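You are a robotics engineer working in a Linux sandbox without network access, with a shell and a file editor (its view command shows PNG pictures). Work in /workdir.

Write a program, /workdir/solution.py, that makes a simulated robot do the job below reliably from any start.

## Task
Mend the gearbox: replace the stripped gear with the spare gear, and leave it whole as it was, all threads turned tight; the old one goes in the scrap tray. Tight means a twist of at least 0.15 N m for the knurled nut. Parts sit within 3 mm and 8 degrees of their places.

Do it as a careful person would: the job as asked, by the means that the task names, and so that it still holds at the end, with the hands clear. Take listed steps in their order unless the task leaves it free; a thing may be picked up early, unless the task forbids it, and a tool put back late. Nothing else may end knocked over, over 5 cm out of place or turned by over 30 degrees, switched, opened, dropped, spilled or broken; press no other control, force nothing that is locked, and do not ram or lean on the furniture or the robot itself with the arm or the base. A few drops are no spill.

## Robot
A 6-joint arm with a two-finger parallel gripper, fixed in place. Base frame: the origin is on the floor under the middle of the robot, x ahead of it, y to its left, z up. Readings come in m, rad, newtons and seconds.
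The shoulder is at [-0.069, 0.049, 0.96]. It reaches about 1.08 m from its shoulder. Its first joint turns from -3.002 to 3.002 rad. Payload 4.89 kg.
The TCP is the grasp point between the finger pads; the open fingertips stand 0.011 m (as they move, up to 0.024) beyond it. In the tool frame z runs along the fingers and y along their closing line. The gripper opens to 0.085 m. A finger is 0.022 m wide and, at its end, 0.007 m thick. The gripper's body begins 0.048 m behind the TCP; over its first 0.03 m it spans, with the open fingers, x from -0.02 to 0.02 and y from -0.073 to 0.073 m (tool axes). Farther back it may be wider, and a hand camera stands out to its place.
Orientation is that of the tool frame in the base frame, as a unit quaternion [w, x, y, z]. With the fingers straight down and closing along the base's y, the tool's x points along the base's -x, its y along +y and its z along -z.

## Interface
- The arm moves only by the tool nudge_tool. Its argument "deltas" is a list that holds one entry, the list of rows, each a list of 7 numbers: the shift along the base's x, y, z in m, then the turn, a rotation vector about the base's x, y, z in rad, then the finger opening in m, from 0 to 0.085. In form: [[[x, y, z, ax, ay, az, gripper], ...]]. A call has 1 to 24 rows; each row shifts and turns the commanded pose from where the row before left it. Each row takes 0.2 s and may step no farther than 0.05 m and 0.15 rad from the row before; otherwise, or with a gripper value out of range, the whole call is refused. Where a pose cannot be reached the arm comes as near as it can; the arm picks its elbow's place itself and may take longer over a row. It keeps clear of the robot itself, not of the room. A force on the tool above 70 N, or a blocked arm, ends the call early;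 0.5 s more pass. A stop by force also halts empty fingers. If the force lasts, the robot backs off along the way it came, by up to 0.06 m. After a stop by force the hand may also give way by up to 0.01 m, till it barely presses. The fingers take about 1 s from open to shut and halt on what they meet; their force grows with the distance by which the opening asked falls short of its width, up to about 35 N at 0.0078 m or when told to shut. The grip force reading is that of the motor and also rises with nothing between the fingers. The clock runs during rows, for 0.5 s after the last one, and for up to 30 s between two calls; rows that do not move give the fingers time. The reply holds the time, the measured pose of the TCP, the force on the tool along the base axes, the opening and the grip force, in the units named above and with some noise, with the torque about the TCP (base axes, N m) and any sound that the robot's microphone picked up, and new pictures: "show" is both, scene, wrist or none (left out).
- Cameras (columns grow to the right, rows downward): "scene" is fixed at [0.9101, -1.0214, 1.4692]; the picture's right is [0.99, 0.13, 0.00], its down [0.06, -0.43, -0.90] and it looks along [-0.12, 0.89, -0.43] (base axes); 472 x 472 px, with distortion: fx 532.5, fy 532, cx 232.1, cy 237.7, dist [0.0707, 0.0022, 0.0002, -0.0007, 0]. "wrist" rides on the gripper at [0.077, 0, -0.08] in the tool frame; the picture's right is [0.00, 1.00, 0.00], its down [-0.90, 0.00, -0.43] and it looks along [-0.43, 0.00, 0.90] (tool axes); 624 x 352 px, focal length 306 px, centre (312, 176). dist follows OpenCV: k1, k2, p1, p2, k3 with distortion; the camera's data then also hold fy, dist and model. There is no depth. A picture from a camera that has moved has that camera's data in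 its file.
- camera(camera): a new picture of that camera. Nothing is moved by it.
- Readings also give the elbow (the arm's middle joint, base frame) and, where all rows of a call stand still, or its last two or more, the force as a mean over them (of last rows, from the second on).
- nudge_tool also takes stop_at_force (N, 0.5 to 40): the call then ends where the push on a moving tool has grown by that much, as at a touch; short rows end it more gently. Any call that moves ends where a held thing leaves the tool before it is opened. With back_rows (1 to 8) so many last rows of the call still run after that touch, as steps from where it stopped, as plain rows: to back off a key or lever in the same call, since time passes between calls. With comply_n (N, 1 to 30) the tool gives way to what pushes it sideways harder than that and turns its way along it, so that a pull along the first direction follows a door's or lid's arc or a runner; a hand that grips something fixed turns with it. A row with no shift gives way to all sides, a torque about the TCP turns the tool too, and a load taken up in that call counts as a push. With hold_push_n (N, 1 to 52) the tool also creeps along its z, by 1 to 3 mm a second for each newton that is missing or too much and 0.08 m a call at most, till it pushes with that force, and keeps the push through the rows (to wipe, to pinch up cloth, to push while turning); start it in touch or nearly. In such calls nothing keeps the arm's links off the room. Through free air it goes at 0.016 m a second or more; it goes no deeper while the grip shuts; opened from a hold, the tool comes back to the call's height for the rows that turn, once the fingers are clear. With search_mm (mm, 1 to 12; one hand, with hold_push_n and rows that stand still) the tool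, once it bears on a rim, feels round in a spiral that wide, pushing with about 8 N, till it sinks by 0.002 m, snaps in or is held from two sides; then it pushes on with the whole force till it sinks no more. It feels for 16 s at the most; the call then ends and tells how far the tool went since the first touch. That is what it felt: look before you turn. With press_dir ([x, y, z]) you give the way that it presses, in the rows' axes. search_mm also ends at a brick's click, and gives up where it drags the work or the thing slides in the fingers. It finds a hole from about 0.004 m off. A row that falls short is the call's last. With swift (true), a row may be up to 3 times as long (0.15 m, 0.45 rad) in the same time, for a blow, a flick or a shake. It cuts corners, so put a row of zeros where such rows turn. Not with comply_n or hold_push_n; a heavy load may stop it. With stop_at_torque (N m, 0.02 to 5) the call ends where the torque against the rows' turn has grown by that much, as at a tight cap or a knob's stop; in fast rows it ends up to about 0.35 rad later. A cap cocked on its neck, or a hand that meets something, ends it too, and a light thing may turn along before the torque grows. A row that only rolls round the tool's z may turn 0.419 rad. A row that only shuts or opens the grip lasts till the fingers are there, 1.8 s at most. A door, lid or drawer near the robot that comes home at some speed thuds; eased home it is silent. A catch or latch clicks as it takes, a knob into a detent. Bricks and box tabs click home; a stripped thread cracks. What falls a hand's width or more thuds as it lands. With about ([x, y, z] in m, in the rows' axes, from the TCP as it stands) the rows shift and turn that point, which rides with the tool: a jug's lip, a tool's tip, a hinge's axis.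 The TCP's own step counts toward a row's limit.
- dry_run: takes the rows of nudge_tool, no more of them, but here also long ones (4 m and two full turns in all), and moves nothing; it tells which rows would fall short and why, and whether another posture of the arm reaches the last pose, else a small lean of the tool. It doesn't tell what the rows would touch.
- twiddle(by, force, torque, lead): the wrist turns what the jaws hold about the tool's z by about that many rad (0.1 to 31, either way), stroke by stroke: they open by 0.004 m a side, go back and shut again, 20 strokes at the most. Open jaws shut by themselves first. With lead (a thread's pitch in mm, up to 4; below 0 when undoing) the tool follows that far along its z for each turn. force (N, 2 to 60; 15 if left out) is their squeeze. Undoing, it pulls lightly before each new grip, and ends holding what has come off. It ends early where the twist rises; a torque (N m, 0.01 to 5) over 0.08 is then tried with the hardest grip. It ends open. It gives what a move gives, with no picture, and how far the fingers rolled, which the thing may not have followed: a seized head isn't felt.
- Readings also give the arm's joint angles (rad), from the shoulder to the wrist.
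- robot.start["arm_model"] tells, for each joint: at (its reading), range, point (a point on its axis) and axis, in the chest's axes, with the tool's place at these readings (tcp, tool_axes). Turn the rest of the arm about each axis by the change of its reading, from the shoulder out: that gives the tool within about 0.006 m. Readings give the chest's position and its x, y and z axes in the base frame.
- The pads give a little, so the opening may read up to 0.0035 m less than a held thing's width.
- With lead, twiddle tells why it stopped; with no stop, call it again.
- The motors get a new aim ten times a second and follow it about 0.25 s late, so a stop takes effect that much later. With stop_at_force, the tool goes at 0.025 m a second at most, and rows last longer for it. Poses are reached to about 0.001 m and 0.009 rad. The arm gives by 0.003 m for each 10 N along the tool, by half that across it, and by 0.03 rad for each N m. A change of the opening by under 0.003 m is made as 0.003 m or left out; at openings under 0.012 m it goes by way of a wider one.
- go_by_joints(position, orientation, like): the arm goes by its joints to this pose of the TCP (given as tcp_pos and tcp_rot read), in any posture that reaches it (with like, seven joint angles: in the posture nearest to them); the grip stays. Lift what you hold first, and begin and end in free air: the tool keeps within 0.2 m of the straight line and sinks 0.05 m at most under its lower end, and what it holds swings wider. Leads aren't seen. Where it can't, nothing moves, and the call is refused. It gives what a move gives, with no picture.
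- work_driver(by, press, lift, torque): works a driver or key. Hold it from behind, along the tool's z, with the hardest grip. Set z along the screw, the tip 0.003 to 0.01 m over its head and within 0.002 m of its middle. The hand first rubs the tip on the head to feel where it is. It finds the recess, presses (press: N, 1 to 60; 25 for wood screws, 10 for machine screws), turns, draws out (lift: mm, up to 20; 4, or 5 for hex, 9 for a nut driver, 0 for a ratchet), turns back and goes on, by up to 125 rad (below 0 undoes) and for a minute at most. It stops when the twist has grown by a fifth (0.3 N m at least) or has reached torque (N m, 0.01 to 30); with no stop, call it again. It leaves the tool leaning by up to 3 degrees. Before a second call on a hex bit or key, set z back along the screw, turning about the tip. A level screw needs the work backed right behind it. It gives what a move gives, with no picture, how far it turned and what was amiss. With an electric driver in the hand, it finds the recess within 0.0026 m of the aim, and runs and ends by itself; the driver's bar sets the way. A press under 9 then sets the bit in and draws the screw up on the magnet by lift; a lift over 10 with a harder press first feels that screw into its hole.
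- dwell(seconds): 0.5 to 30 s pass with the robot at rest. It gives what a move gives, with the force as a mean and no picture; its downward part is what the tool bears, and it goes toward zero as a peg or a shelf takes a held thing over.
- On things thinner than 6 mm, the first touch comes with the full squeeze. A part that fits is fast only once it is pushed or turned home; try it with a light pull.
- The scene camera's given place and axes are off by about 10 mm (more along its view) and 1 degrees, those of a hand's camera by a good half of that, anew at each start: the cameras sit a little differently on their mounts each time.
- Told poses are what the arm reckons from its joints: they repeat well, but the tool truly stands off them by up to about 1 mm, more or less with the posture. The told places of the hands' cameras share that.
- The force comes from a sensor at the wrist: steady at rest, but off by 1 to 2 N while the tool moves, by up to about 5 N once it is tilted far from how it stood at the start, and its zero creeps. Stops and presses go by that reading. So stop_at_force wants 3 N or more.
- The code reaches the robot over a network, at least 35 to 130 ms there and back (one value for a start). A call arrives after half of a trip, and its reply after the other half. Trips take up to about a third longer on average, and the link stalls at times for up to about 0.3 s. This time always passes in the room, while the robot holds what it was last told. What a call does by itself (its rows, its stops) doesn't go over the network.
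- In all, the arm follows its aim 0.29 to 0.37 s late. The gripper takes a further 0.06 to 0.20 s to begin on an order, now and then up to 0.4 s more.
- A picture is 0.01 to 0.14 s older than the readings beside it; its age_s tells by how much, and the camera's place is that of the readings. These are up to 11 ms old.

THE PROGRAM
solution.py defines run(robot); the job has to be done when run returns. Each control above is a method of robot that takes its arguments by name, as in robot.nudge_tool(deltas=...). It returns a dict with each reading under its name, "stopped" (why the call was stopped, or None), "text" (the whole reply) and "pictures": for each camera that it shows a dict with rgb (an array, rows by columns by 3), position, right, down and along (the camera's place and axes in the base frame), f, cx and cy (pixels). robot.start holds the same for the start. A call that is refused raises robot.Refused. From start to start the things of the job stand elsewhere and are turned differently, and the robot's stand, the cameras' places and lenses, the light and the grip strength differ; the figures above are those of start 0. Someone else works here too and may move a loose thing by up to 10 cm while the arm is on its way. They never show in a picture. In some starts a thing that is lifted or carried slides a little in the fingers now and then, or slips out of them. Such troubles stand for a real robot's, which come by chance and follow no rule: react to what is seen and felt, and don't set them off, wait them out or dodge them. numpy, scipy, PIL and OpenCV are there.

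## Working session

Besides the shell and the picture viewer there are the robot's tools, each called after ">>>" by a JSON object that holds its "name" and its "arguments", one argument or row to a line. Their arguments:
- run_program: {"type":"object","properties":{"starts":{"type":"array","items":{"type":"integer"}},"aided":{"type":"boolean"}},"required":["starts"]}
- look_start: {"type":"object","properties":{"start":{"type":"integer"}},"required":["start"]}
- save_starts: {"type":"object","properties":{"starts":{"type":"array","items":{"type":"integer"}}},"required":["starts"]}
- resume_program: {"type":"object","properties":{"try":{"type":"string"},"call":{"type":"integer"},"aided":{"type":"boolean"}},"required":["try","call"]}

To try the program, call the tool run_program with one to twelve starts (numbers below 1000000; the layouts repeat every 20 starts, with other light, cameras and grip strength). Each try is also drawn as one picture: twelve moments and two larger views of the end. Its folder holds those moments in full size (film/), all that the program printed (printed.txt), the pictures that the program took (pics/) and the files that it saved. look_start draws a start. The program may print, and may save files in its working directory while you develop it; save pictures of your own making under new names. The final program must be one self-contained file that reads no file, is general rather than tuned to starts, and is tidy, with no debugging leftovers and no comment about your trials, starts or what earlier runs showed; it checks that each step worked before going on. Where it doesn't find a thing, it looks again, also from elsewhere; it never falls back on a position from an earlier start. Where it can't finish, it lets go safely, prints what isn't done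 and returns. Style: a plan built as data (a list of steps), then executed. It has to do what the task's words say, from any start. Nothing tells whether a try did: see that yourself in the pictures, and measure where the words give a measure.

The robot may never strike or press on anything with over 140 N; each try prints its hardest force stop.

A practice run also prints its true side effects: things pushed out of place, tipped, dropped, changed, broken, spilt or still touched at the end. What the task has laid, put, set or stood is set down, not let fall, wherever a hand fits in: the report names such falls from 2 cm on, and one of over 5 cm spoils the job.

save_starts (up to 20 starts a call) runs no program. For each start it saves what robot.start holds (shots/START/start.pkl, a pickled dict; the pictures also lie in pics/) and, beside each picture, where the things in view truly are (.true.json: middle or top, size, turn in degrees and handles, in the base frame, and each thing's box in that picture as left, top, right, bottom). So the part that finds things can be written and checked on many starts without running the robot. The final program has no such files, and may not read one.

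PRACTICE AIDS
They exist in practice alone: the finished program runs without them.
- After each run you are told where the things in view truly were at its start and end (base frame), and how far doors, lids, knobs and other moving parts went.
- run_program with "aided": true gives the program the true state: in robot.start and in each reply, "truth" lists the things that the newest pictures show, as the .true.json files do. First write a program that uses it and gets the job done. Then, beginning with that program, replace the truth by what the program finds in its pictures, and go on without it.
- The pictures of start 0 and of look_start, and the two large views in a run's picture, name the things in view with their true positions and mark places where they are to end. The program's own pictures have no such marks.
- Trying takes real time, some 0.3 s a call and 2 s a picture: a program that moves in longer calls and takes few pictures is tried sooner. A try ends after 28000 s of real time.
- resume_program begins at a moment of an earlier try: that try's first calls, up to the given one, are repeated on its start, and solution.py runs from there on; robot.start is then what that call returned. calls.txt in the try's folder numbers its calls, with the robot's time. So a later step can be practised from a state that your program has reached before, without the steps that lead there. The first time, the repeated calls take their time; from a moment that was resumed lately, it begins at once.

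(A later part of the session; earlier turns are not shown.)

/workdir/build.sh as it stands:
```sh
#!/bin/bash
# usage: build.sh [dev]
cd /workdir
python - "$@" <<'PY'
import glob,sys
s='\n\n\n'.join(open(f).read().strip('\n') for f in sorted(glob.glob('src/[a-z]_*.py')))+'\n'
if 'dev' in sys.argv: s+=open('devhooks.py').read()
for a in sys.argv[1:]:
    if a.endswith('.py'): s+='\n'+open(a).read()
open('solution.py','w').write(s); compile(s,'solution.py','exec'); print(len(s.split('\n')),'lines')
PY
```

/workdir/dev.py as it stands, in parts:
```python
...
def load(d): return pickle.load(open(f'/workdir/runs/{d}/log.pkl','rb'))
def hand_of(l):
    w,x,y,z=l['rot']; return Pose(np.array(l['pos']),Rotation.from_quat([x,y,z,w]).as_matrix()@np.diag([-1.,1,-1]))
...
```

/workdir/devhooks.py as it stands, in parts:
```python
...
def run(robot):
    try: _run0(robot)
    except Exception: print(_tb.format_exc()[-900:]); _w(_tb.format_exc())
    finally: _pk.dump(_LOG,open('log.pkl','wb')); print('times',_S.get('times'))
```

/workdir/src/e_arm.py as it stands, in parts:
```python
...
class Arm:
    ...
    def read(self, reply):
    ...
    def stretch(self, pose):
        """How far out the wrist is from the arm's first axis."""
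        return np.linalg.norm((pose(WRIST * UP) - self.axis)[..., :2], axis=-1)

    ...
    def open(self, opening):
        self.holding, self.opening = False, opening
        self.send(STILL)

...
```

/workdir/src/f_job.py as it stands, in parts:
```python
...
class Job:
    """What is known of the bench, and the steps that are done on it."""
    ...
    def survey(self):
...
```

```bash
cd /workdir; cat > t16.py <<'E'
exec(open('dev.py').read())
import cProfile,pstats
class R:
    class Refused(Exception): pass
    start=pickle.load(open('shots/0/start.pkl','rb'))
L=load('015_start40'); job=Job(R); seq=iter([0,1,2,3,4,5,6,7,8,8,9])
def picture():
    job.l=L[next(seq)]; job.arm.hand=hand_of(job.l); job.arm.width=job.l['width']; return job.l['pic']
job.travel=lambda h:None; job.arm.picture=picture
job.arm.reaches=lambda h: job.arm.stretch(h)<0.903
cProfile.run('job.survey()','tmp/prof'); pstats.Stats('tmp/prof').sort_stats('cumtime').print_stats(14)
E
python t16.py | tail -22 | cut -c1-150
```

```text
         6077806 function calls (6076207 primitive calls) in 15.357 seconds

   Ordered by: cumulative time
   List reduced from 440 to 14 due to restriction <14>

   ncalls  tottime  percall  cumtime  percall filename:lineno(function)
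        1    0.000    0.000   15.361   15.361 {built-in method builtins.exec}
        1    0.000    0.000   15.361   15.361 <string>:1(<module>)
        1    0.001    0.001   15.361   15.361 /workdir/src/f_job.py:414(survey)
        9    0.001    0.000   14.870    1.652 /workdir/src/d_pictures.py:171(locate)
       22    0.054    0.002   12.909    0.587 /workdir/src/d_pictures.py:84(scan)
     2113    0.770    0.000   10.350    0.005 /workdir/src/d_pictures.py:70(likeness)
        1    0.000    0.000    9.729    9.729 /workdir/src/f_job.py:153(calibrate)
     2329    0.101    0.000    7.533    0.003 /workdir/src/d_pictures.py:53(outline)
     2329    0.691    0.000    6.544    0.003 /workdir/src/b_shapes.py:103(outline)
    38957    1.838    0.000    5.603    0.000 /workdir/src/b_shapes.py:34(hides)
        3    0.000    0.000    5.352    1.784 /workdir/src/f_job.py:106(search)
   265868    3.832    0.000    3.832    0.000 {method 'reduce' of 'numpy.ufunc' objects}
     2667    0.374    0.000    3.150    0.001 /workdir/src/d_pictures.py:27(in_sight)
     2477    0.376    0.000    3.012    0.001 /workdir/src/d_pictures.py:36(sample)
```

```bash
cd /workdir; ./build.sh dev
```

```text
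1264 lines
```

>>> {"name": "run_program", "arguments": {
  "starts": [61,62,65,66,67,68,69,72,73,74,78,79],
  "aided": true
}}

```text
start 61: the program ran to its end; ended at 662 s after 415 calls; force stops 0; side effects: none; picture: runs/017_start61/film.png
truly, at the start (base frame, m): gearbox middle [0.621, 0.579, 0.789], turned -20.0 degrees; black gear middle [0.595, 0.588, 0.798], turned -20.0 degrees; metal gear middle [0.646, 0.57, 0.798], turned -20.0 degrees; spare gear middle [0.81, 0.48, 0.771], turned -34.0 degrees; gearbox bridge middle [0.621, 0.579, 0.815], turned -20.0 degrees; knurled nut middle [0.559, 0.602, 0.826], turned -20.0 degrees; knurled nut middle [0.683, 0.556, 0.826], turned -20.0 degrees; stripped gear middle [0.621, 0.579, 0.799], turned -20.0 degrees; scrap tray middle [0.501, 0.784, 0.762], turned -68.0 degrees
truly, at the end (base frame, m): gearbox middle [0.618, 0.58, 0.789], turned -22.0 degrees; black gear middle [0.593, 0.59, 0.798], turned -22.0 degrees; metal gear middle [0.643, 0.571, 0.798], turned -22.0 degrees; spare gear middle [0.618, 0.581, 0.799], turned -88.0 degrees; gearbox bridge middle [0.619, 0.581, 0.815], turned -22.0 degrees; knurled nut middle [0.557, 0.605, 0.826], turned 99.0 degrees; knurled nut middle [0.68, 0.556, 0.826], turned 23.0 degrees; stripped gear middle [0.503, 0.783, 0.765], turned 58.0 degrees; scrap top [0.501, 0.784, 0.754], turned -68.0 degrees; spares block middle [0.809, 0.48, 0.761], turned -34.0 degrees; scrap tray middle [0.501, 0.784, 0.762], turned -68.0 degrees
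truly, parts that move: brass wool slides from 0 (shut) to 12 (open) mm: -0 at the start, -0 to -0 on the way, -0 at the end; rover switch turns from -10 (shut) to 10 (open) degrees: -10 at the start, -10 to -10 on the way, -10 at the end
The gearbox is mended.
times [48, 154, 259, 289, 319, 362, 394, 535, 659, 662]

start 62: the program ran to its end; ended at 647 s after 412 calls; force stops 0; side effects: none; picture: runs/017_start62/film.png
truly, at the start (base frame, m): gearbox middle [0.774, 0.433, 0.789], turned -66.0 degrees; black gear middle [0.763, 0.457, 0.798], turned -66.0 degrees; metal gear middle [0.785, 0.408, 0.798], turned -66.0 degrees; spare gear middle [0.96, 0.377, 0.771], turned -28.0 degrees; gearbox bridge middle [0.774, 0.433, 0.815], turned -66.0 degrees; knurled nut middle [0.747, 0.493, 0.826], turned -66.0 degrees; knurled nut middle [0.801, 0.373, 0.826], turned -66.0 degrees; stripped gear middle [0.774, 0.433, 0.799], turned -66.0 degrees; scrap top [0.636, 0.583, 0.754], turned -6.0 degrees; scrap tray middle [0.636, 0.583, 0.762], turned -6.0 degrees
truly, at the end (base frame, m): gearbox middle [0.775, 0.433, 0.789], turned -66.0 degrees; black gear middle [0.764, 0.458, 0.798], turned -66.0 degrees; metal gear middle [0.786, 0.409, 0.798], turned -66.0 degrees; spare gear middle [0.775, 0.433, 0.799], turned 64.0 degrees; gearbox bridge middle [0.775, 0.433, 0.815], turned 113.0 degrees; knurled nut middle [0.749, 0.494, 0.826], turned -52.0 degrees; knurled nut middle [0.802, 0.373, 0.826], turned -1.0 degrees; stripped gear middle [0.637, 0.58, 0.765], turned -139.0 degrees; scrap top [0.636, 0.583, 0.754], turned -6.0 degrees; scrap tray middle [0.636, 0.583, 0.762], turned -6.0 degrees
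truly, parts that move: brass wool slides from 0 (shut) to 12 (open) mm: -0 at the start, -0 to -0 on the way, -0 at the end
Trying to put the stripped gear in the scrap tray: the stripped gear does not sit right in the fingers.
The gearbox is mended.
times [46, 152, 257, 287, 329, 367, 410, 534, 643, 646]

start 65: the program ran to its end; ended at 424 s after 299 calls; force stops 0; side effects: none; picture: runs/017_start65/film.png
truly, at the start (base frame, m): gearbox middle [0.658, 0.554, 0.789], turned -67.0 degrees; black gear middle [0.648, 0.579, 0.798], turned -67.0 degrees; metal gear middle [0.668, 0.529, 0.798], turned -67.0 degrees; spare gear middle [0.841, 0.5, 0.771], turned -26.0 degrees; gearbox bridge middle [0.658, 0.554, 0.815], turned -67.0 degrees; knurled nut middle [0.633, 0.615, 0.826], turned -67.0 degrees; knurled nut middle [0.683, 0.493, 0.826], turned -67.0 degrees; stripped gear middle [0.658, 0.554, 0.799], turned -67.0 degrees; scrap top [0.583, 0.78, 0.754], turned -47.0 degrees
truly, at the end (base frame, m): gearbox middle [0.657, 0.553, 0.789], turned -67.0 degrees; black gear middle [0.647, 0.578, 0.798], turned -67.0 degrees; metal gear middle [0.668, 0.528, 0.798], turned -67.0 degrees; spare gear middle [0.841, 0.5, 0.771], turned -26.0 degrees; gearbox bridge middle [0.657, 0.553, 0.815], turned -67.0 degrees; knurled nut middle [0.632, 0.614, 0.831], turned -70.0 degrees; knurled nut middle [0.715, 0.448, 0.757], turned -124.0 degrees; stripped gear middle [0.657, 0.553, 0.799], turned -67.0 degrees; scrap top [0.583, 0.78, 0.754], turned -47.0 degrees; spares block middle [0.841, 0.5, 0.761], turned -26.0 degrees
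truly, parts that move: brass wool slides from 0 (shut) to 12 (open) mm: -0 at the start, -0 to -0 on the way, -0 at the end
Trying to unscrew the second nut: it slipped out of the fingers.
Trying to unscrew the second nut: the second nut is not where it was.
Trying to unscrew the second nut: the second nut is not where it was.
Trying to unscrew the second nut: the second nut is not where it was.
Trying to unscrew the second nut: the second nut is not where it was.
Trying to unscrew the second nut: the second nut is not where it was.
Not done: unscrew the second nut; lift off the bridge; put the stripped gear in the scrap tray; put the spare gear on the axle; put the bridge back; screw the first nut tight; screw the second nut tight; take the hand away.
times [52, 159, 421, 424]

start 66: the program ran to its end; ended at 714 s after 446 calls; force stops 0; side effects: none; picture: runs/017_start66/film.png
truly, at the start (base frame, m): gearbox middle [0.685, 0.327, 0.789], turned -90.0 degrees; black gear middle [0.685, 0.354, 0.798], turned -90.0 degrees; metal gear middle [0.684, 0.3, 0.798], turned -90.0 degrees; spare gear middle [0.865, 0.284, 0.771], turned -54.0 degrees; gearbox bridge middle [0.685, 0.327, 0.815], turned -90.0 degrees; knurled nut middle [0.685, 0.393, 0.826], turned -90.0 degrees; knurled nut middle [0.684, 0.261, 0.826], turned -90.0 degrees; stripped gear middle [0.685, 0.327, 0.799], turned -90.0 degrees; scrap top [0.473, 0.568, 0.754], turned -25.0 degrees
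truly, at the end (base frame, m): gearbox middle [0.684, 0.327, 0.789], turned -91.0 degrees; black gear middle [0.684, 0.354, 0.798], turned -91.0 degrees; metal gear middle [0.683, 0.3, 0.798], turned -91.0 degrees; spare gear middle [0.684, 0.326, 0.799], turned 72.0 degrees; gearbox bridge middle [0.684, 0.326, 0.815], turned -91.0 degrees; knurled nut middle [0.685, 0.393, 0.826], turned 88.0 degrees; knurled nut middle [0.682, 0.261, 0.826], turned 102.0 degrees; stripped gear middle [0.473, 0.567, 0.765], turned -130.0 degrees; scrap top [0.473, 0.568, 0.754], turned -25.0 degrees; spares block middle [0.865, 0.284, 0.761], turned -54.0 degrees; pliers middle [0.878, 0.406, 0.758], turned -28.0 degrees; lamp circuit board middle [0.774, 0.534, 0.761], turned -54.0 degrees; solder reel middle [0.7, 0.594, 0.761], turned -45.0 degrees
truly, parts that move: brass wool slides from 0 (shut) to 12 (open) mm: -0 at the start, -0 to -0 on the way, -0 at the end; rover switch turns from -10 (shut) to 10 (open) degrees: -10 at the start, -10 to -10 on the way, -10 at the end
Trying to put the bridge back: the bridge is no longer where it was.
The gearbox is mended.
times [52, 166, 278, 305, 336, 384, 452, 569, 710, 714]

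start 67: the program ran to its end; ended at 305 s after 251 calls; force stops 0; side effects: none; picture: runs/017_start67/film.png
truly, at the start (base frame, m): gearbox middle [0.667, 0.338, 0.789], turned -57.0 degrees; black gear middle [0.653, 0.36, 0.798], turned -57.0 degrees; metal gear middle [0.682, 0.315, 0.798], turned -57.0 degrees; spare gear middle [0.857, 0.248, 0.771], turned -34.0 degrees; gearbox bridge middle [0.667, 0.338, 0.815], turned -57.0 degrees; knurled nut middle [0.632, 0.393, 0.826], turned -57.0 degrees; knurled nut middle [0.703, 0.282, 0.826], turned -57.0 degrees; stripped gear middle [0.667, 0.338, 0.799], turned -57.0 degrees; scrap top [0.557, 0.59, 0.754], turned -73.0 degrees
truly, at the end (base frame, m): gearbox middle [0.667, 0.337, 0.789], turned -57.0 degrees; black gear middle [0.653, 0.36, 0.798], turned -57.0 degrees; metal gear middle [0.682, 0.315, 0.798], turned -57.0 degrees; spare gear middle [0.857, 0.248, 0.771], turned -34.0 degrees; gearbox bridge middle [0.667, 0.337, 0.815], turned -57.0 degrees; knurled nut middle [0.632, 0.393, 0.826], turned -57.0 degrees; knurled nut middle [0.742, 0.258, 0.762], turned -178.0 degrees; stripped gear middle [0.667, 0.337, 0.799], turned -57.0 degrees; scrap top [0.557, 0.59, 0.754], turned -73.0 degrees; lamp circuit board middle [0.81, 0.499, 0.761], turned -54.0 degrees; spares block middle [0.857, 0.248, 0.761], turned -34.0 degrees; solder reel middle [0.735, 0.559, 0.761], turned -45.0 degrees; pliers middle [0.913, 0.371, 0.758], turned -28.0 degrees
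truly, parts that move: brass wool slides from 0 (shut) to 12 (open) mm: -0 at the start, -0 to -0 on the way, -0 at the end; rover switch turns from -10 (shut) to 10 (open) degrees: -10 at the start, -10 to -10 on the way, -10 at the end; right drive wheel turns from 0 (shut) to 360 (open) degrees: 0 at the start, 0 to 0 on the way, 0 at the end
Trying to unscrew the first nut: it slipped out of the fingers.
Trying to unscrew the first nut: the first nut is not where it was.
Trying to unscrew the first nut: the first nut is not where it was.
Trying to unscrew the first nut: the first nut is not where it was.
Trying to unscrew the first nut: the first nut is not where it was.
Trying to unscrew the first nut: the first nut is not where it was.
Trying to let go: 0.0853 is not a number from 0 to 0.085.
Trying to let go: 0.0853 is not a number from 0 to 0.085.
Trying to let go: 0.0853 is not a number from 0 to 0.085.
Trying to let go: 0.0853 is not a number from 0 to 0.085.
Trying to let go: 0.0853 is not a number from 0 to 0.085.
Trying to let go: 0.0853 is not a number from 0 to 0.085.
Not done: unscrew the first nut; unscrew the second nut; lift off the bridge; put the stripped gear in the scrap tray; put the spare gear on the axle; put the bridge back; screw the first nut tight; screw the second nut tight; take the hand away.
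times [48, 304, 304]

start 68: the program ran to its end; ended at 662 s after 442 calls; force stops 0; side effects: none; picture: runs/017_start68/film.png
truly, at the start (base frame, m): gearbox middle [0.699, 0.351, 0.789], turned -30.0 degrees; black gear middle [0.676, 0.364, 0.798], turned -30.0 degrees; metal gear middle [0.723, 0.338, 0.798], turned -30.0 degrees; spare gear middle [0.898, 0.27, 0.771], turned -6.0 degrees; gearbox bridge middle [0.699, 0.351, 0.815], turned -30.0 degrees; knurled nut middle [0.642, 0.384, 0.826], turned -30.0 degrees; knurled nut middle [0.756, 0.318, 0.826], turned -30.0 degrees; stripped gear middle [0.699, 0.351, 0.799], turned -30.0 degrees; scrap top [0.528, 0.56, 0.754], turned -47.0 degrees; scrap tray middle [0.528, 0.56, 0.762], turned -47.0 degrees
truly, at the end (base frame, m): gearbox middle [0.7, 0.35, 0.789], turned -29.0 degrees; black gear middle [0.676, 0.364, 0.798], turned -29.0 degrees; metal gear middle [0.723, 0.337, 0.798], turned -29.0 degrees; spare gear middle [0.7, 0.351, 0.799], turned -52.0 degrees; gearbox bridge middle [0.699, 0.35, 0.815], turned -29.0 degrees; knurled nut middle [0.642, 0.383, 0.826], turned 25.0 degrees; knurled nut middle [0.757, 0.318, 0.826], turned -132.0 degrees; stripped gear middle [0.53, 0.56, 0.765], turned 47.0 degrees; scrap top [0.528, 0.56, 0.754], turned -47.0 degrees; spares block middle [0.898, 0.27, 0.761], turned -6.0 degrees; lamp circuit board middle [0.845, 0.534, 0.761], turned -54.0 degrees; solder reel middle [0.771, 0.594, 0.761], turned -45.0 degrees; scrap tray middle [0.528, 0.56, 0.762], turned -47.0 degrees; pliers middle [0.948, 0.406, 0.758], turned -28.0 degrees
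truly, parts that move: brass wool slides from 0 (shut) to 12 (open) mm: -0 at the start, -0 to -0 on the way, -0 at the end
The gearbox is mended.
times [45, 148, 250, 280, 308, 349, 422, 536, 659, 662]

start 69: the program ran to its end; ended at 959 s after 601 calls; force stops 0; side effects: none; picture: runs/017_start69/film.png
truly, at the start (base frame, m): gearbox middle [0.728, 0.388, 0.789], turned -16.0 degrees; black gear middle [0.702, 0.396, 0.798], turned -16.0 degrees; metal gear middle [0.754, 0.381, 0.798], turned -16.0 degrees; spare gear middle [0.863, 0.276, 0.771], turned -51.0 degrees; gearbox bridge middle [0.728, 0.388, 0.815], turned -16.0 degrees; knurled nut middle [0.665, 0.406, 0.826], turned -16.0 degrees; knurled nut middle [0.792, 0.37, 0.826], turned -16.0 degrees; stripped gear middle [0.728, 0.388, 0.799], turned -16.0 degrees; scrap top [0.618, 0.578, 0.754], turned -7.0 degrees; scrap tray middle [0.618, 0.578, 0.762], turned -7.0 degrees
truly, at the end (base frame, m): gearbox middle [0.729, 0.387, 0.789], turned -16.0 degrees; black gear middle [0.703, 0.395, 0.798], turned -16.0 degrees; metal gear middle [0.755, 0.38, 0.798], turned -16.0 degrees; spare gear middle [0.729, 0.387, 0.799], turned -102.0 degrees; gearbox bridge middle [0.729, 0.387, 0.815], turned -16.0 degrees; knurled nut middle [0.624, 0.454, 0.757], turned -16.0 degrees; knurled nut middle [0.792, 0.369, 0.826], turned 18.0 degrees; stripped gear middle [0.619, 0.576, 0.765], turned 42.0 degrees; scrap top [0.618, 0.578, 0.754], turned -7.0 degrees; spares block middle [0.863, 0.276, 0.761], turned -51.0 degrees; pliers middle [0.948, 0.407, 0.758], turned -28.0 degrees; lamp circuit board middle [0.845, 0.534, 0.761], turned -54.0 degrees; pin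 header offcut middle [0.768, 0.542, 0.751], turned -65.0 degrees; solder reel middle [0.771, 0.594, 0.761], turned -45.0 degrees; scrap tray middle [0.618, 0.578, 0.762], turned -7.0 degrees; brass wool middle [0.898, 0.63, 0.772], slid to -0.0 (shut 0.0, open 0.012)
truly, parts that move: brass wool slides from 0 (shut) to 12 (open) mm: -0 at the start, -0 to -0 on the way, -0 at the end; rover switch turns from -10 (shut) to 10 (open) degrees: -10 at the start, -10 to -10 on the way, -10 at the end
Trying to put the spare gear on the axle: it slipped out of the fingers.
Trying to put the spare gear on the axle: the spare gear has slid in the fingers.
Trying to put the bridge back: the bridge does not go on.
Trying to screw the first nut tight: it slipped out of the fingers.
Trying to screw the first nut tight: the first nut does not take the thread.
Trying to screw the first nut tight: the first nut has slid in the fingers.
Trying to screw the first nut tight: it slipped out of the fingers.
Trying to screw the first nut tight: the fingers met something on the way down.
Trying to screw the first nut tight: the fingers did not shut on it.
Not done: screw the first nut tight; screw the second nut tight; take the hand away.
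times [51, 165, 278, 309, 339, 440, 566, 956, 959]

start 72: the program ran to its end; ended at 641 s after 395 calls; force stops 0; side effects: none; picture: runs/017_start72/film.png
truly, at the start (base frame, m): gearbox middle [0.692, 0.409, 0.789], turned -62.0 degrees; spare gear middle [0.879, 0.284, 0.771], turned -29.0 degrees; gearbox bridge middle [0.692, 0.409, 0.815], turned -62.0 degrees; knurled nut middle [0.661, 0.467, 0.826], turned -62.0 degrees; knurled nut middle [0.723, 0.351, 0.826], turned -62.0 degrees; stripped gear middle [0.692, 0.409, 0.799], turned -62.0 degrees; scrap top [0.595, 0.624, 0.754], turned -59.0 degrees
truly, at the end (base frame, m): gearbox middle [0.69, 0.408, 0.789], turned -61.0 degrees; black gear middle [0.677, 0.432, 0.798], turned -61.0 degrees; metal gear middle [0.703, 0.384, 0.798], turned -61.0 degrees; spare gear middle [0.69, 0.408, 0.799], turned 117.0 degrees; gearbox bridge middle [0.69, 0.408, 0.815], turned -61.0 degrees; knurled nut middle [0.659, 0.466, 0.826], turned -39.0 degrees; knurled nut middle [0.722, 0.35, 0.826], turned 138.0 degrees; stripped gear middle [0.597, 0.625, 0.765], turned -134.0 degrees; scrap top [0.595, 0.624, 0.754], turned -59.0 degrees; lamp circuit board middle [0.81, 0.569, 0.761], turned -54.0 degrees; spares block middle [0.879, 0.284, 0.761], turned -29.0 degrees; scrap tray middle [0.595, 0.624, 0.762], turned -59.0 degrees; pliers middle [0.913, 0.442, 0.758], turned -28.0 degrees; solder reel middle [0.735, 0.629, 0.761], turned -45.0 degrees
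truly, parts that move: brass wool slides from 0 (shut) to 12 (open) mm: -0 at the start, -0 to -0 on the way, -0 at the end; rover switch turns from -10 (shut) to 10 (open) degrees: -10 at the start, -10 to -10 on the way, -10 at the end; right drive wheel turns from 0 (shut) to 360 (open) degrees: 0 at the start, 0 to 0 on the way, 0 at the end
The gearbox is mended.
times [49, 158, 268, 295, 326, 372, 409, 522, 638, 641]

start 73: the program ran to its end; ended at 657 s after 420 calls; force stops 0; side effects: none; picture: runs/017_start73/film.png
truly, at the start (base frame, m): gearbox middle [0.622, 0.37, 0.789], turned -36.0 degrees; black gear middle [0.601, 0.386, 0.798], turned -36.0 degrees; metal gear middle [0.644, 0.354, 0.798], turned -36.0 degrees; spare gear middle [0.77, 0.299, 0.771], turned -76.0 degrees; gearbox bridge middle [0.622, 0.37, 0.815], turned -36.0 degrees; knurled nut middle [0.569, 0.409, 0.826], turned -36.0 degrees; knurled nut middle [0.675, 0.331, 0.826], turned -36.0 degrees; stripped gear middle [0.622, 0.37, 0.799], turned -36.0 degrees; spares block middle [0.77, 0.299, 0.761], turned -76.0 degrees
truly, at the end (base frame, m): gearbox middle [0.624, 0.371, 0.789], turned -37.0 degrees; black gear middle [0.602, 0.387, 0.798], turned -37.0 degrees; metal gear middle [0.645, 0.355, 0.798], turned -37.0 degrees; spare gear middle [0.623, 0.371, 0.799], turned -135.0 degrees; gearbox bridge middle [0.624, 0.372, 0.815], turned -37.0 degrees; knurled nut middle [0.571, 0.411, 0.826], turned -71.0 degrees; knurled nut middle [0.677, 0.332, 0.826], turned -157.0 degrees; stripped gear middle [0.498, 0.574, 0.765], turned 63.0 degrees; scrap top [0.496, 0.574, 0.754], turned -36.0 degrees; spares block middle [0.77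, 0.3, 0.761], turned -76.0 degrees; pliers middle [0.842, 0.442, 0.758], turned -28.0 degrees; lamp circuit board middle [0.739, 0.57, 0.761], turned -54.0 degrees; solder reel middle [0.664, 0.63, 0.761], turned -45.0 degrees; scrap tray middle [0.496, 0.574, 0.762], turned -36.0 degrees
truly, parts that move: brass wool slides from 0 (shut) to 12 (open) mm: -0 at the start, -0 to -0 on the way, -0 at the end
Trying to screw the second nut tight: the second nut is no longer where it was.
The gearbox is mended.
times [64, 173, 276, 306, 335, 375, 411, 522, 654, 658]

start 74: the program ran to its end; ended at 676 s after 435 calls; force stops 0; side effects: none; picture: runs/017_start74/film.png
truly, at the start (base frame, m): gearbox middle [0.731, 0.471, 0.789], turned -44.0 degrees; metal gear middle [0.751, 0.452, 0.798], turned -44.0 degrees; spare gear middle [0.96, 0.376, 0.771], turned -45.0 degrees; gearbox bridge middle [0.731, 0.471, 0.815], turned -44.0 degrees; knurled nut middle [0.684, 0.516, 0.826], turned -44.0 degrees; knurled nut middle [0.779, 0.425, 0.826], turned -44.0 degrees; stripped gear middle [0.731, 0.471, 0.799], turned -44.0 degrees; scrap top [0.678, 0.697, 0.754], turned -69.0 degrees
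truly, at the end (base frame, m): gearbox middle [0.732, 0.472, 0.789], turned -44.0 degrees; black gear middle [0.712, 0.49, 0.798], turned -44.0 degrees; metal gear middle [0.751, 0.453, 0.798], turned -44.0 degrees; spare gear middle [0.732, 0.471, 0.799], turned -109.0 degrees; gearbox bridge middle [0.732, 0.471, 0.815], turned -43.0 degrees; knurled nut middle [0.684, 0.517, 0.826], turned -2.0 degrees; knurled nut middle [0.78, 0.426, 0.826], turned -179.0 degrees; stripped gear middle [0.675, 0.693, 0.765], turned 46.0 degrees; scrap top [0.678, 0.697, 0.754], turned -69.0 degrees
truly, parts that move: brass wool slides from 0 (shut) to 12 (open) mm: -0 at the start, -0 to -0 on the way, -0 at the end
The gearbox is mended.
times [49, 160, 267, 299, 335, 378, 414, 529, 673, 676]

start 78: the program ran to its end; ended at 688 s after 420 calls; force stops 0; side effects: none; picture: runs/017_start78/film.png
truly, at the start (base frame, m): gearbox middle [0.686, 0.455, 0.789], turned -55.0 degrees; metal gear middle [0.701, 0.433, 0.798], turned -55.0 degrees; spare gear middle [0.867, 0.408, 0.771], turned -45.0 degrees; gearbox bridge middle [0.686, 0.455, 0.815], turned -55.0 degrees; scrap top [0.533, 0.641, 0.754], turned -20.0 degrees; scrap tray middle [0.533, 0.641, 0.762], turned -20.0 degrees
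truly, at the end (base frame, m): gearbox middle [0.686, 0.455, 0.789], turned -55.0 degrees; black gear middle [0.67, 0.477, 0.798], turned -55.0 degrees; metal gear middle [0.701, 0.432, 0.798], turned -55.0 degrees; spare gear middle [0.685, 0.455, 0.799], turned -78.0 degrees; gearbox bridge middle [0.686, 0.455, 0.815], turned -55.0 degrees; knurled nut middle [0.648, 0.509, 0.826], turned -95.0 degrees; knurled nut middle [0.723, 0.4, 0.826], turned 145.0 degrees; stripped gear middle [0.535, 0.643, 0.765], turned 50.0 degrees; scrap top [0.533, 0.641, 0.754], turned -20.0 degrees; scrap tray middle [0.533, 0.641, 0.762], turned -20.0 degrees; spares block middle [0.867, 0.408, 0.761], turned -45.0 degrees; lamp circuit board middle [0.81, 0.64, 0.761], turned -54.0 degrees
truly, parts that move: brass wool slides from 0 (shut) to 12 (open) mm: -0 at the start, -0 to -0 on the way, -0 at the end
Trying to screw the second nut tight: it slipped out of the fingers.
The gearbox is mended.
times [52, 163, 273, 302, 338, 383, 425, 542, 684, 688]

start 79: the program ran to its end; ended at 653 s after 412 calls; force stops 0; side effects: none; picture: runs/017_start79/film.png
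truly, at the start (base frame, m): gearbox middle [0.652, 0.52, 0.789], turned 4.0 degrees; black gear middle [0.625, 0.518, 0.798], turned 4.0 degrees; metal gear middle [0.679, 0.521, 0.798], turned 4.0 degrees; spare gear middle [0.802, 0.401, 0.771], turned -57.0 degrees; gearbox bridge middle [0.652, 0.52, 0.815], turned 4.0 degrees; knurled nut middle [0.586, 0.515, 0.826], turned 4.0 degrees; knurled nut middle [0.718, 0.524, 0.826], turned 4.0 degrees; stripped gear middle [0.652, 0.52, 0.799], turned 4.0 degrees; scrap top [0.497, 0.767, 0.754], turned -40.0 degrees
truly, at the end (base frame, m): gearbox middle [0.652, 0.52, 0.789], turned 4.0 degrees; black gear middle [0.625, 0.518, 0.798], turned 4.0 degrees; metal gear middle [0.678, 0.522, 0.798], turned 4.0 degrees; spare gear middle [0.652, 0.52, 0.799], turned -35.0 degrees; gearbox bridge middle [0.652, 0.52, 0.815], turned 3.0 degrees; knurled nut middle [0.586, 0.516, 0.826], turned 48.0 degrees; knurled nut middle [0.717, 0.524, 0.826], turned -52.0 degrees; stripped gear middle [0.498, 0.768, 0.765], turned 57.0 degrees; scrap top [0.497, 0.767, 0.754], turned -40.0 degrees; spares block middle [0.802, 0.401, 0.761], turned -57.0 degrees; pliers middle [0.842, 0.583, 0.758], turned -28.0 degrees; lamp circuit board middle [0.739, 0.711, 0.761], turned -54.0 degrees
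truly, parts that move: brass wool slides from 0 (shut) to 12 (open) mm: -0 at the start, -0 to -0 on the way, -0 at the end; rover switch turns from -10 (shut) to 10 (open) degrees: -10 at the start, -10 to -10 on the way, -10 at the end
Trying to screw the first nut tight: the first nut is no longer where it was.
The gearbox is mended.
times [48, 157, 262, 294, 323, 366, 401, 537, 650, 653]
```

```bash
cd /workdir; cat > ev.sh <<'E'
#!/bin/bash
# ev.sh run pattern before after
grep -B$3 -A$4 -m${5:-1} "$2" runs/$1/dev.txt | sed -E 's/ +/ /g; s/ gf [0-9.]+//; s/ Tz [-0-9.]+//' | cut -c1-190
E
chmod +x ev.sh; ./ev.sh 017_start65 SETBACK 9 22; echo ======; ./ev.sh 017_start67 SETBACK 9 22
```

```text
[251.0] LOOK 16 lift<take_out<take<remove grip [-0.3, 0.0, -25.4] -> [-0.2, 0.8, -25.4] yaw 1.852 tilt 0.013
[251.0] TRUE gearbox (0.657, 0.553, 0.789) -67.0 0 
[251.0] TRUE black gear (0.647, 0.578, 0.798) -67.0 0 
[251.0] TRUE metal gear (0.668, 0.528, 0.798) -67.0 0 
[251.0] TRUE gearbox bridge (0.657, 0.553, 0.815) -67.0 0 
[251.0] TRUE knurled nut (0.632, 0.614, 0.836) -64.0 1 in hand [-0.3, -0.7, -17.0]
[251.0] TRUE stripped gear (0.657, 0.553, 0.799) -67.0 0 
[252.2] feel<lift<take_out<take [632.2, 613.4, 857.1] q7 -2.592 w 0.0232 F [0.9, -0.2, -1.4] 
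[254.4] travel<travel<set_down<put_aside [623.1, 634.0, 874.1] q7 -2.293 w 0.0 F [0.8, -0.1, -0.9] stopped in row 5: the held thing left the tool; the commanded pose is 
[254.4] SETBACK it slipped out of the fingers
[255.9] open<recover [623.0, 634.0, 874.1] q7 -2.293 w 0.04 F [0.6, -0.2, -0.7] 
[257.0] travel<travel<recover [623.0, 634.0, 874.1] q7 -2.293 w 0.04 F [0.9, -0.1, -0.7] 
[262.8] travel<travel<look_from<sight_thing [586.1, 614.5, 873.9] q7 1.098 w 0.06 F [0.4, -0.4, -0.5] 
[264.5] travel<travel<look_from<sight_thing [578.1, 610.1, 873.6] q7 1.829 w 0.06 F [0.5, -0.5, -0.4] 
[265.5] picture<look<look_from<sight_thing [578.3, 610.0, 873.7] q7 1.827 w 0.06 F [0.5, -0.4, -0.5] 
[265.5] LOOK 17 look_from<sight_thing<pick_up<take 
[265.5] TRUE knurled nut (0.632, 0.614, 0.831) -70.0 0 
[265.5] locate brass 2 reach 0.020 0.03(0.45) 0.01(0.37) -> None 0.0s
[269.0] travel<travel<look_from<search [562.8, 481.9, 989.0] q7 -0.133 w 0.0848 F [0.3, 0.7, -1.0] 
[269.9] picture<look<look_from<search [562.8, 482.1, 989.0] q7 -0.131 w 0.0848 F [0.5, 0.5, -1.3] 
[269.9] LOOK 18 look_from<search<sight_thing<pick_up 
[269.9] locate brass 2 reach 0.325 0.08(0.38) 0.12(0.50) 0.03(0.42) -> None 0.5s
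[272.1] travel<travel<look_from<search [585.8, 484.7, 1108.6] q7 -0.141 w 0.0848 F [-0.4, 0.2, -1.1] 
[273.0] picture<look<look_from<search [585.8, 484.9, 1108.5] q7 -0.141 w 0.0848 F [-0.6, 0.3, -1.1] 
[273.0] LOOK 19 look_from<search<sight_thing<pick_up 
[273.0] locate brass 2 reach 0.436 0.49(0.98) 0.19(0.59) 0.16(0.54) -> ([632.1, 614.3, 819.4], -83.39, 'off', [-91.5, 8.0, 70.4], 'tilt', 0.0) 0.5s
[276.1] travel<travel<look_from<sight_thing [681.8, 614.0, 873.4] q7 -0.929 w 0.06 F [0.8, -0.5, -0.9] 
[277.1] picture<look<look_from<sight_thing [681.6, 613.6, 873.0] q7 -0.927 w 0.06 F [1.0, -0.4, -0.9] 
[277.1] LOOK 20 look_from<sight_thing<pick_up<take 
[277.1] locate brass 2 reach 0.020 -> None 0.0s
[279.2] travel<travel<look_from<search [562.5, 484.9, 988.8] q7 -0.141 w 0.0848 F [0.6, -0.1, -0.5] 
[280.1] picture<look<look_from<search [562.7, 485.2, 988.9] q7 -0.143 w 0.0848 F [0.8, 0.3, -0.1] 
======
[140.2] locate whatever 2 reach 0.006 0.59(0.92) -> ([703.1, 281.2, 829.9], -57.52, 'off', [-0.2, -0.8, 0.0], 'tilt', 0.0) 0.0s
[140.2] LOOK 12 lift<take_out<take<remove grip [0.0, 0.0, -25.5] -> [-0.1, 0.9, -25.5] yaw 2.473 tilt 0.006
[140.2] TRUE gearbox (0.667, 0.337, 0.789) -57.0 0 
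[140.2] TRUE gearbox bridge (0.667, 0.337, 0.815) -57.0 0 
[140.2] TRUE knurled nut (0.703, 0.281, 0.837) -52.0 0 in hand [-0.1, 1.0, -18.4]
[140.2] TRUE stripped gear (0.667, 0.337, 0.799) -57.0 0 
[141.1] feel<lift<take_out<take [703.0, 282.2, 858.2] q7 -2.585 w 0.0235 F [0.4, 0.2, -0.6] 
[144.7] travel<travel<set_down<put_aside [742.5, 231.8, 876.2] q7 -1.478 w 0.0227 F [0.6, 0.1, 0.0] 
[145.2] feel<set_down<put_aside<remove [742.5, 231.9, 875.2] q7 -1.471 w 0.0 F [1.0, 0.4, 0.5] stopped in row 1: the held thing left the tool; the commanded pose is 
[145.2] SETBACK it slipped out of the fingers
[146.9] open<recover [742.4, 231.9, 875.3] q7 -1.47 w 0.04 F [0.4, 0.7, 0.3] 
[147.9] travel<travel<recover [742.4, 232.0, 875.4] q7 -1.47 w 0.04 F [0.2, 0.6, 0.1] 
[149.1] travel<travel<look_from<sight_thing [691.9, 229.5, 873.8] q7 -1.463 w 0.0599 F [0.1, -0.2, -0.1] 
[150.0] picture<look<look_from<sight_thing [692.1, 229.5, 873.6] q7 -1.463 w 0.0599 F [0.2, 0.0, 0.2] 
[150.0] LOOK 13 look_from<sight_thing<pick_up<take 
[150.0] TRUE knurled nut (0.742, 0.258, 0.762) -178.0 90 
[150.0] TRUE gearbox leaflet (1.033, 0.007, 0.883) -43.0 0 
[150.0] locate brass 2 reach 0.020 0.02(0.34) 0.00(0.07) 0.00(0.06) -> None 0.0s
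[152.7] travel<travel<look_from<search [584.8, 250.1, 991.1] q7 -0.192 w 0.0848 F [0.1, 0.3, 0.0] 
[153.6] picture<look<look_from<search [584.9, 250.1, 990.9] q7 -0.194 w 0.0848 F [0.3, 0.2, 0.2] 
[153.6] LOOK 14 look_from<search<sight_thing<pick_up 
[153.6] locate brass 2 reach 0.323 0.14(0.54) 0.29(0.77) 0.09(0.39) -> ([977.3, 255.3, 665.8], -126.02, 'off', [319.1, -29.1, -84.7], 'tilt', 0.0) 0.5s
[156.9] travel<travel<look_from<sight_thing [947.9, 214.9, 873.9] q7 0.644 w 0.0599 F [0.0, 1.3, 0.4] 
[157.8] picture<look<look_from<sight_thing [948.0, 214.9, 874.2] q7 0.642 w 0.0599 F [-0.2, 1.0, 0.3] 
[157.8] LOOK 15 look_from<sight_thing<pick_up<take 
[157.8] TRUE blue wire offcut (1.032, 0.349, 0.751) None None 
[157.8] TRUE white wire offcut (1.089, 0.32, 0.751) None None 
[157.8] TRUE rover switch (1.171, 0.223, 0.802) None None 
[157.8] TRUE insulating tape (1.082, 0.375, 0.759) -45.0 0 
[157.8] locate brass 2 reach 0.020 0.00(0.07) 0.00(0.04) 0.00(0.13) -> None 0.0s
[160.1] travel<travel<look_from<search [788.4, 240.1, 990.7] q7 -0.155 w 0.0848 F [0.6, -0.3, -0.1] 
[160.9] picture<look<look_from<search [788.5, 240.2, 990.5] q7 -0.155 w 0.0848 F [0.4, -0.1, 0.2] 
```

```bash
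cd /workdir; ./ev.sh 017_start78 SETBACK 10 16; echo =====;  ./ev.sh 017_start69 SETBACK 8 10 4
```

```text
[551.9] triangulate [607.7, 555.8, 749.9] 0.96
[553.7] feel<reach_round<pick_up<take [607.4, 555.6, 805.0] q7 1.187 w 0.0377 F [-0.4, -0.1, -0.2] 
[555.6] feel<reach_round<pick_up<take [607.8, 556.1, 775.4] q7 1.187 w 0.0377 F [0.3, -0.2, 0.0] 
[557.0] open<shut<lift<pick_up [607.8, 556.1, 775.5] q7 1.187 w 0.0233 F [0.2, 0.1, 0.2] 
[558.0] picture<look<lift<pick_up [607.8, 556.1, 775.5] q7 1.187 w 0.0233 F [0.2, -0.2, 0.2] 
[558.0] locate whatever 2 reach 0.006 0.48(0.90) -> ([607.5, 555.2, 749.9], -140.2, 'off', [-0.2, -0.8, 0.0], 'tilt', 0.0) 0.0s
[558.0] LOOK 44 lift<pick_up<take<screw_on grip [-0.0, -0.0, -25.6] -> [0.2, -0.7, -25.6] yaw -1.881 tilt 0.008
[558.0] TRUE knurled nut (0.608, 0.556, 0.758) -132.0 0 in hand [0.2, 0.2, -17.5]
[559.3] feel<lift<pick_up<take [607.7, 555.8, 780.0] q7 1.187 w 0.0233 F [0.0, -0.1, -0.5] 
[561.0] travel<travel<look_from<sight_gearbox [607.6, 556.0, 854.0] q7 1.187 w 0.0 F [-0.8, -0.4, -0.6] stopped in row 4: the held thing left the tool; the commanded pose is 
[561.0] SETBACK it slipped out of the fingers
[562.6] open<recover [607.7, 556.0, 854.3] q7 1.187 w 0.04 F [-0.4, -0.3, -0.8] 
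[564.2] travel<travel<recover [607.8, 556.0, 872.7] q7 1.187 w 0.04 F [0.3, -0.4, -0.3] 
[565.7] travel<travel<look_from<sight_thing [580.0, 512.7, 873.2] q7 1.159 w 0.0599 F [0.1, 0.2, 0.1] 
[566.7] picture<look<look_from<sight_thing [580.0, 512.7, 872.9] q7 1.159 w 0.0599 F [0.1, 0.1, 0.4] 
[566.7] LOOK 45 look_from<sight_thing<pick_up<take 
[566.7] TRUE knurled nut (0.605, 0.552, 0.757) -139.0 0 
[566.7] locate brass 2 reach 0.020 0.58(0.94) -> ([605.1, 551.0, 749.7], -140.2, 'off', [-2.3, -4.1, 0.1], 'tilt', 0.0) 0.0s
[568.2] travel<travel<pick_up<take [604.8, 551.1, 873.2] q7 1.192 w 0.0599 F [-0.4, 0.0, -0.2] 
[571.6] feel<pick_up<take<screw_on [605.5, 551.0, 810.6] q7 1.189 w 0.0599 F [0.1, -0.4, -0.2] 
[572.6] picture<look<pick_up<take [605.5, 551.0, 810.7] q7 1.189 w 0.0599 F [0.2, -0.8, -0.1] 
[572.6] LOOK 46 pick_up<take<screw_on 
[572.6] locate brass 2 reach 0.012 0.61(0.96) -> ([605.0, 551.2, 749.8], -140.2, 'off', [-0.1, 0.3, 0.1], 'tilt', 0.0) 0.0s
[572.6] triangulate [605.3, 551.0, 749.2] 0.96
[573.9] feel<reach_round<pick_up<take [605.5, 551.0, 805.0] q7 1.185 w 0.0381 F [-0.5, -0.5, 0.4] 
[576.0] feel<reach_round<pick_up<take [605.7, 551.1, 774.0] q7 1.185 w 0.0381 F [-0.6, -0.2, 0.4] 
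[577.4] open<shut<lift<pick_up [605.7, 551.0, 773.9] q7 1.185 w 0.0229 F [-0.8, -0.2, 0.5] 
=====
[352.0] feel<reach_round<pick_up<take [862.8, 275.5, 798.6] q7 -0.14 w 0.0296 F [0.5, 0.5, 0.7] 
[353.6] open<shut<lift<pick_up [862.9, 275.4, 798.7] q7 -0.14 w 0.0148 F [0.4, 0.4, 0.8] 
[354.6] picture<look<lift<pick_up [862.9, 275.4, 798.7] q7 -0.14 w 0.0148 F [0.3, 0.3, 0.5] 
[354.6] locate whatever 3 reach 0.006 0.20(0.69) -> ([863.4, 275.1, 761.4], -0.0, 'off', [0.2, -0.5, 0.0], 'tilt', 0.0) 0.0s
[354.6] LOOK 26 lift<pick_up<take<fit_part grip [0.1, 0.0, -37.3] -> [0.2, -0.5, -37.3] yaw -0.311 tilt 0.004
[354.6] TRUE rover switch (1.206, 0.259, 0.802) None None 
[357.2] feel<lift<pick_up<take [863.3, 275.5, 825.0] q7 -0.14 w 0.0148 F [0.7, -0.3, 0.3] 
[359.1] travel<travel<look_from<sight_gearbox [857.7, 282.3, 888.0] q7 -0.101 w 0.0 F [0.9, -0.2, 0.5] stopped in row 5: the held thing left the tool; the commanded pose is 
[359.1] SETBACK it slipped out of the fingers
[360.7] open<recover [857.6, 282.4, 887.8] q7 -0.101 w 0.04 F [0.9, -0.5, 0.3] 
[361.9] travel<travel<recover [857.6, 282.4, 887.8] q7 -0.101 w 0.04 F [0.9, -0.5, 0.6] 
[363.3] travel<travel<look_from<sight_thing [842.5, 328.9, 874.5] q7 -0.073 w 0.06 F [0.5, -0.4, 0.4] 
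[364.3] picture<look<look_from<sight_thing [842.6, 328.9, 874.5] q7 -0.073 w 0.06 F [0.7, -0.3, 0.4] 
[364.3] LOOK 27 look_from<sight_thing<pick_up<take 
[364.3] TRUE spare gear (0.863, 0.276, 0.771) -50.0 0 
[364.3] locate white 3 reach 0.020 0.28(0.83) 0.02(0.40) 0.01(0.29) 0.28(0.83) 0.03(0.37) 0.01(0.32) -> ([863.0, 275.8, 761.0], -1.73, 'off', [5.0, -6.2, 10.5], 'tilt', 0.0) 0.1s
[365.9] travel<travel<pick_up<take [862.9, 276.8, 873.7] q7 -0.143 w 0.06 F [0.5, -0.4, 0.3] 
[368.6] feel<pick_up<take<fit_part [863.4, 275.4, 833.4] q7 -0.141 w 0.06 F [0.6, -0.1, 0.9] 
[369.6] picture<look<pick_up<take [863.4, 275.4, 833.4] q7 -0.141 w 0.06 F [0.6, -0.3, 1.0] 
--
[376.1] open<shut<lift<pick_up [862.9, 275.8, 798.4] q7 -0.141 w 0.0148 F [0.5, -0.8, 0.9] 
[377.1] picture<look<lift<pick_up [862.9, 275.8, 798.4] q7 -0.141 w 0.0148 F [0.4, -0.6, 0.8] 
[377.1] locate whatever 3 reach 0.006 0.20(0.74) -> ([862.7, 275.5, 761.4], -1.73, 'off', [-0.4, -0.5, 0.0], 'tilt', 0.0) 0.0s
[377.1] LOOK 29 lift<pick_up<take<fit_part grip [0.1, -0.0, -37.0] -> [-0.4, -0.3, -37.0] yaw -0.343 tilt 0.004
[379.8] feel<lift<pick_up<take [862.9, 275.7, 825.0] q7 -0.141 w 0.0148 F [0.3, 0.0, 0.0] 
[383.4] travel<travel<look_from<sight_gearbox [740.2, 426.7, 887.6] q7 0.668 w 0.0148 F [0.3, -0.3, 0.5] 
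[384.4] picture<look<look_from<sight_gearbox [740.2, 426.6, 887.5] q7 0.668 w 0.0148 F [0.5, -0.5, 0.4] 
[384.4] locate whatever 3 reach 0.006 0.25(0.82) -> ([742.3, 425.7, 850.5], -35.44, 'off', [2.5, -0.8, 0.0], 'tilt', 0.0) 0.0s
[384.4] SETBACK the spare gear has slid in the fingers
[384.4] LOOK 30 look_from<sight_gearbox<slide_on<fit_part grip [-0.4, -0.3, -37.0] -> [2.2, -0.4, -37.0] yaw -0.343 tilt 0.004
[384.4] TRUE spare gear (0.74, 0.427, 0.862) -83.0 0 in hand [-0.4, 0.3, -25.5]
[387.0] travel<travel<set_down<put_aside [750.3, 472.1, 887.2] q7 0.195 w 0.0148 F [0.3, -0.6, 0.8] 
[391.4] feel<set_down<put_aside<recover [750.4, 471.7, 799.9] q7 0.192 w 0.0148 F [0.3, -0.1, 0.4] 
[395.2] feel<set_down<put_aside<recover [749.9, 472.1, 786.3] q7 0.183 w 0.0148 F [0.8, -0.3, 1.3] stopped in row 16: the force on the tool changed by as much as was ask
[396.4] open<let_go<set_down<put_aside [749.9, 472.1, 786.3] q7 0.183 w 0.0287 F [0.5, -0.3, 0.8] 
[398.4] travel<travel<let_go<set_down [749.9, 471.9, 874.2] q7 0.183 w 0.0287 F [1.0, -0.3, 0.3] 
[400.1] travel<travel<look_from<sight_thing [778.5, 430.4, 874.5] q7 -0.182 w 0.06 F [0.5, 0.2, 0.7] 
[401.1] picture<look<look_from<sight_thing [778.5, 430.4, 874.4] q7 -0.18 w 0.06 F [0.5, 0.4, 0.5] 
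[401.1] LOOK 31 look_from<sight_thing<pick_up<take 
--
[499.2] feel<slide_on<fit_part [721.4, 388.5, 855.5] q7 0.627 w 0.0261 F [-0.2, -0.2, -0.2] 
[500.2] settle<slide_on<fit_part [722.3, 388.0, 856.2] q7 0.635 w 0.0261 F [-0.2, -0.4, 0.0] 
[501.2] settle<slide_on<fit_part [722.7, 388.9, 855.6] q7 0.641 w 0.0261 F [-0.3, -0.3, -0.4] 
[502.2] settle<slide_on<fit_part [722.7, 388.8, 855.3] q7 0.627 w 0.0261 F [0.0, -0.3, -0.6] 
[503.3] settle<slide_on<fit_part [723.3, 389.0, 855.6] q7 0.635 w 0.0261 F [-0.2, -0.4, -0.3] 
[504.3] settle<slide_on<fit_part [723.0, 387.7, 856.2] q7 0.625 w 0.0261 F [-0.1, -0.9, -0.2] 
[506.2] feel<work_down<slide_on<fit_part [722.9, 387.8, 853.8] q7 0.625 w 0.0261 F [0.2, -0.5, 0.5] stopped in row 6: the force on the tool changed by as much as was aske
[507.2] feel<slide_on<fit_part [723.0, 387.8, 855.4] q7 0.627 w 0.0261 F [-0.4, -0.1, -0.3] 
[507.2] SETBACK the bridge does not go on
[510.5] travel<travel<set_down<put_aside [722.6, 283.6, 875.4] q7 0.761 w 0.0261 F [0.4, -0.3, 0.2] 
[514.9] feel<set_down<put_aside<recover [723.4, 282.7, 787.9] q7 0.761 w 0.0261 F [-0.4, -0.6, -0.2] 
[518.3] feel<set_down<put_aside<recover [723.5, 282.9, 775.9] q7 0.752 w 0.0261 F [0.1, -0.1, 1.2] stopped in row 14: the force on the tool changed by as much as was ask
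[519.7] open<let_go<set_down<put_aside [723.5, 282.9, 775.9] q7 0.754 w 0.0403 F [0.2, -0.1, 0.8] 
[521.7] travel<travel<let_go<set_down [723.5, 282.7, 873.6] q7 0.754 w 0.0403 F [0.1, -0.3, 0.5] 
[523.2] travel<travel<look_from<sight_thing [748.3, 325.0, 874.6] q7 0.799 w 0.0603 F [0.2, 0.1, 0.8] 
[524.2] picture<look<look_from<sight_thing [748.3, 325.0, 874.7] q7 0.799 w 0.0603 F [0.2, -0.3, 0.9] 
[524.2] LOOK 42 look_from<sight_thing<pick_up<take 
[524.2] TRUE gearbox bridge (0.723, 0.283, 0.754) -31.0 0 
[524.2] locate blue 1 reach 0.020 0.62(0.83) 0.38(0.72) 0.14(0.46) -> ([723.9, 282.8, 751.0], -30.84, 'off', [0.1, 0.4, 0.5], 'tilt', 0.0) 0.3s
--
[582.9] feel<reach_round<pick_up<take [850.6, 372.2, 776.3] q7 -2.484 w 0.0377 F [-0.1, -0.1, 0.6] 
[584.3] open<shut<lift<pick_up [850.6, 372.2, 776.5] q7 -2.484 w 0.0232 F [0.0, -0.2, 0.7] 
[585.3] picture<look<lift<pick_up [850.6, 372.2, 776.5] q7 -2.484 w 0.0232 F [0.0, -0.1, 0.6] 
[585.3] locate whatever 2 reach 0.006 0.43(0.83) -> ([850.6, 372.1, 751.0], -17.61, 'off', [-0.0, 0.0, 0.0], 'tilt', 0.0) 0.0s
[585.3] LOOK 50 lift<pick_up<take<screw_on grip [-0.2, -0.0, -25.5] -> [-0.1, 0.0, -25.5] yaw -3.077 tilt 0.004
[585.3] TRUE knurled nut (0.849, 0.372, 0.758) -13.0 0 in hand [1.4, 0.7, -18.5]
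[586.5] feel<lift<pick_up<take [850.7, 372.4, 781.5] q7 -2.484 w 0.0232 F [0.3, -0.4, -0.2] 
[588.3] travel<travel<look_from<sight_gearbox [850.3, 372.6, 863.7] q7 -2.484 w 0.0 F [0.0, -0.1, 0.6] stopped in row 5: the held thing left the tool; the commanded pose is 
[588.3] SETBACK it slipped out of the fingers
[589.9] open<recover [850.2, 372.6, 864.0] q7 -2.484 w 0.04 F [-0.3, -0.3, 0.7] 
[591.5] travel<travel<recover [850.2, 372.3, 873.7] q7 -2.484 w 0.04 F [0.4, 0.1, 0.5] 
[596.0] travel<travel<look_from<sight_thing [830.6, 418.7, 873.5] q7 -0.07 w 0.06 F [0.4, -0.6, 0.9] 
[597.0] picture<look<look_from<sight_thing [830.7, 418.4, 873.5] q7 -0.07 w 0.06 F [0.4, -0.3, 0.9] 
[597.0] LOOK 51 look_from<sight_thing<pick_up<take 
[597.0] TRUE knurled nut (0.858, 0.335, 0.757) 38.0 180 
[597.0] locate brass 2 reach 0.020 0.05(0.37) 0.01(0.21) 0.01(0.30) -> None 0.1s
[599.2] travel<travel<look_from<search [662.9, 329.2, 991.1] q7 -0.154 w 0.0847 F [0.1, -0.3, 0.3] 
[600.2] picture<look<look_from<search [663.1, 329.4, 991.1] q7 -0.154 w 0.0847 F [0.0, 0.0, 0.3] 
[600.2] LOOK 52 look_from<search<sight_thing<pick_up 
```

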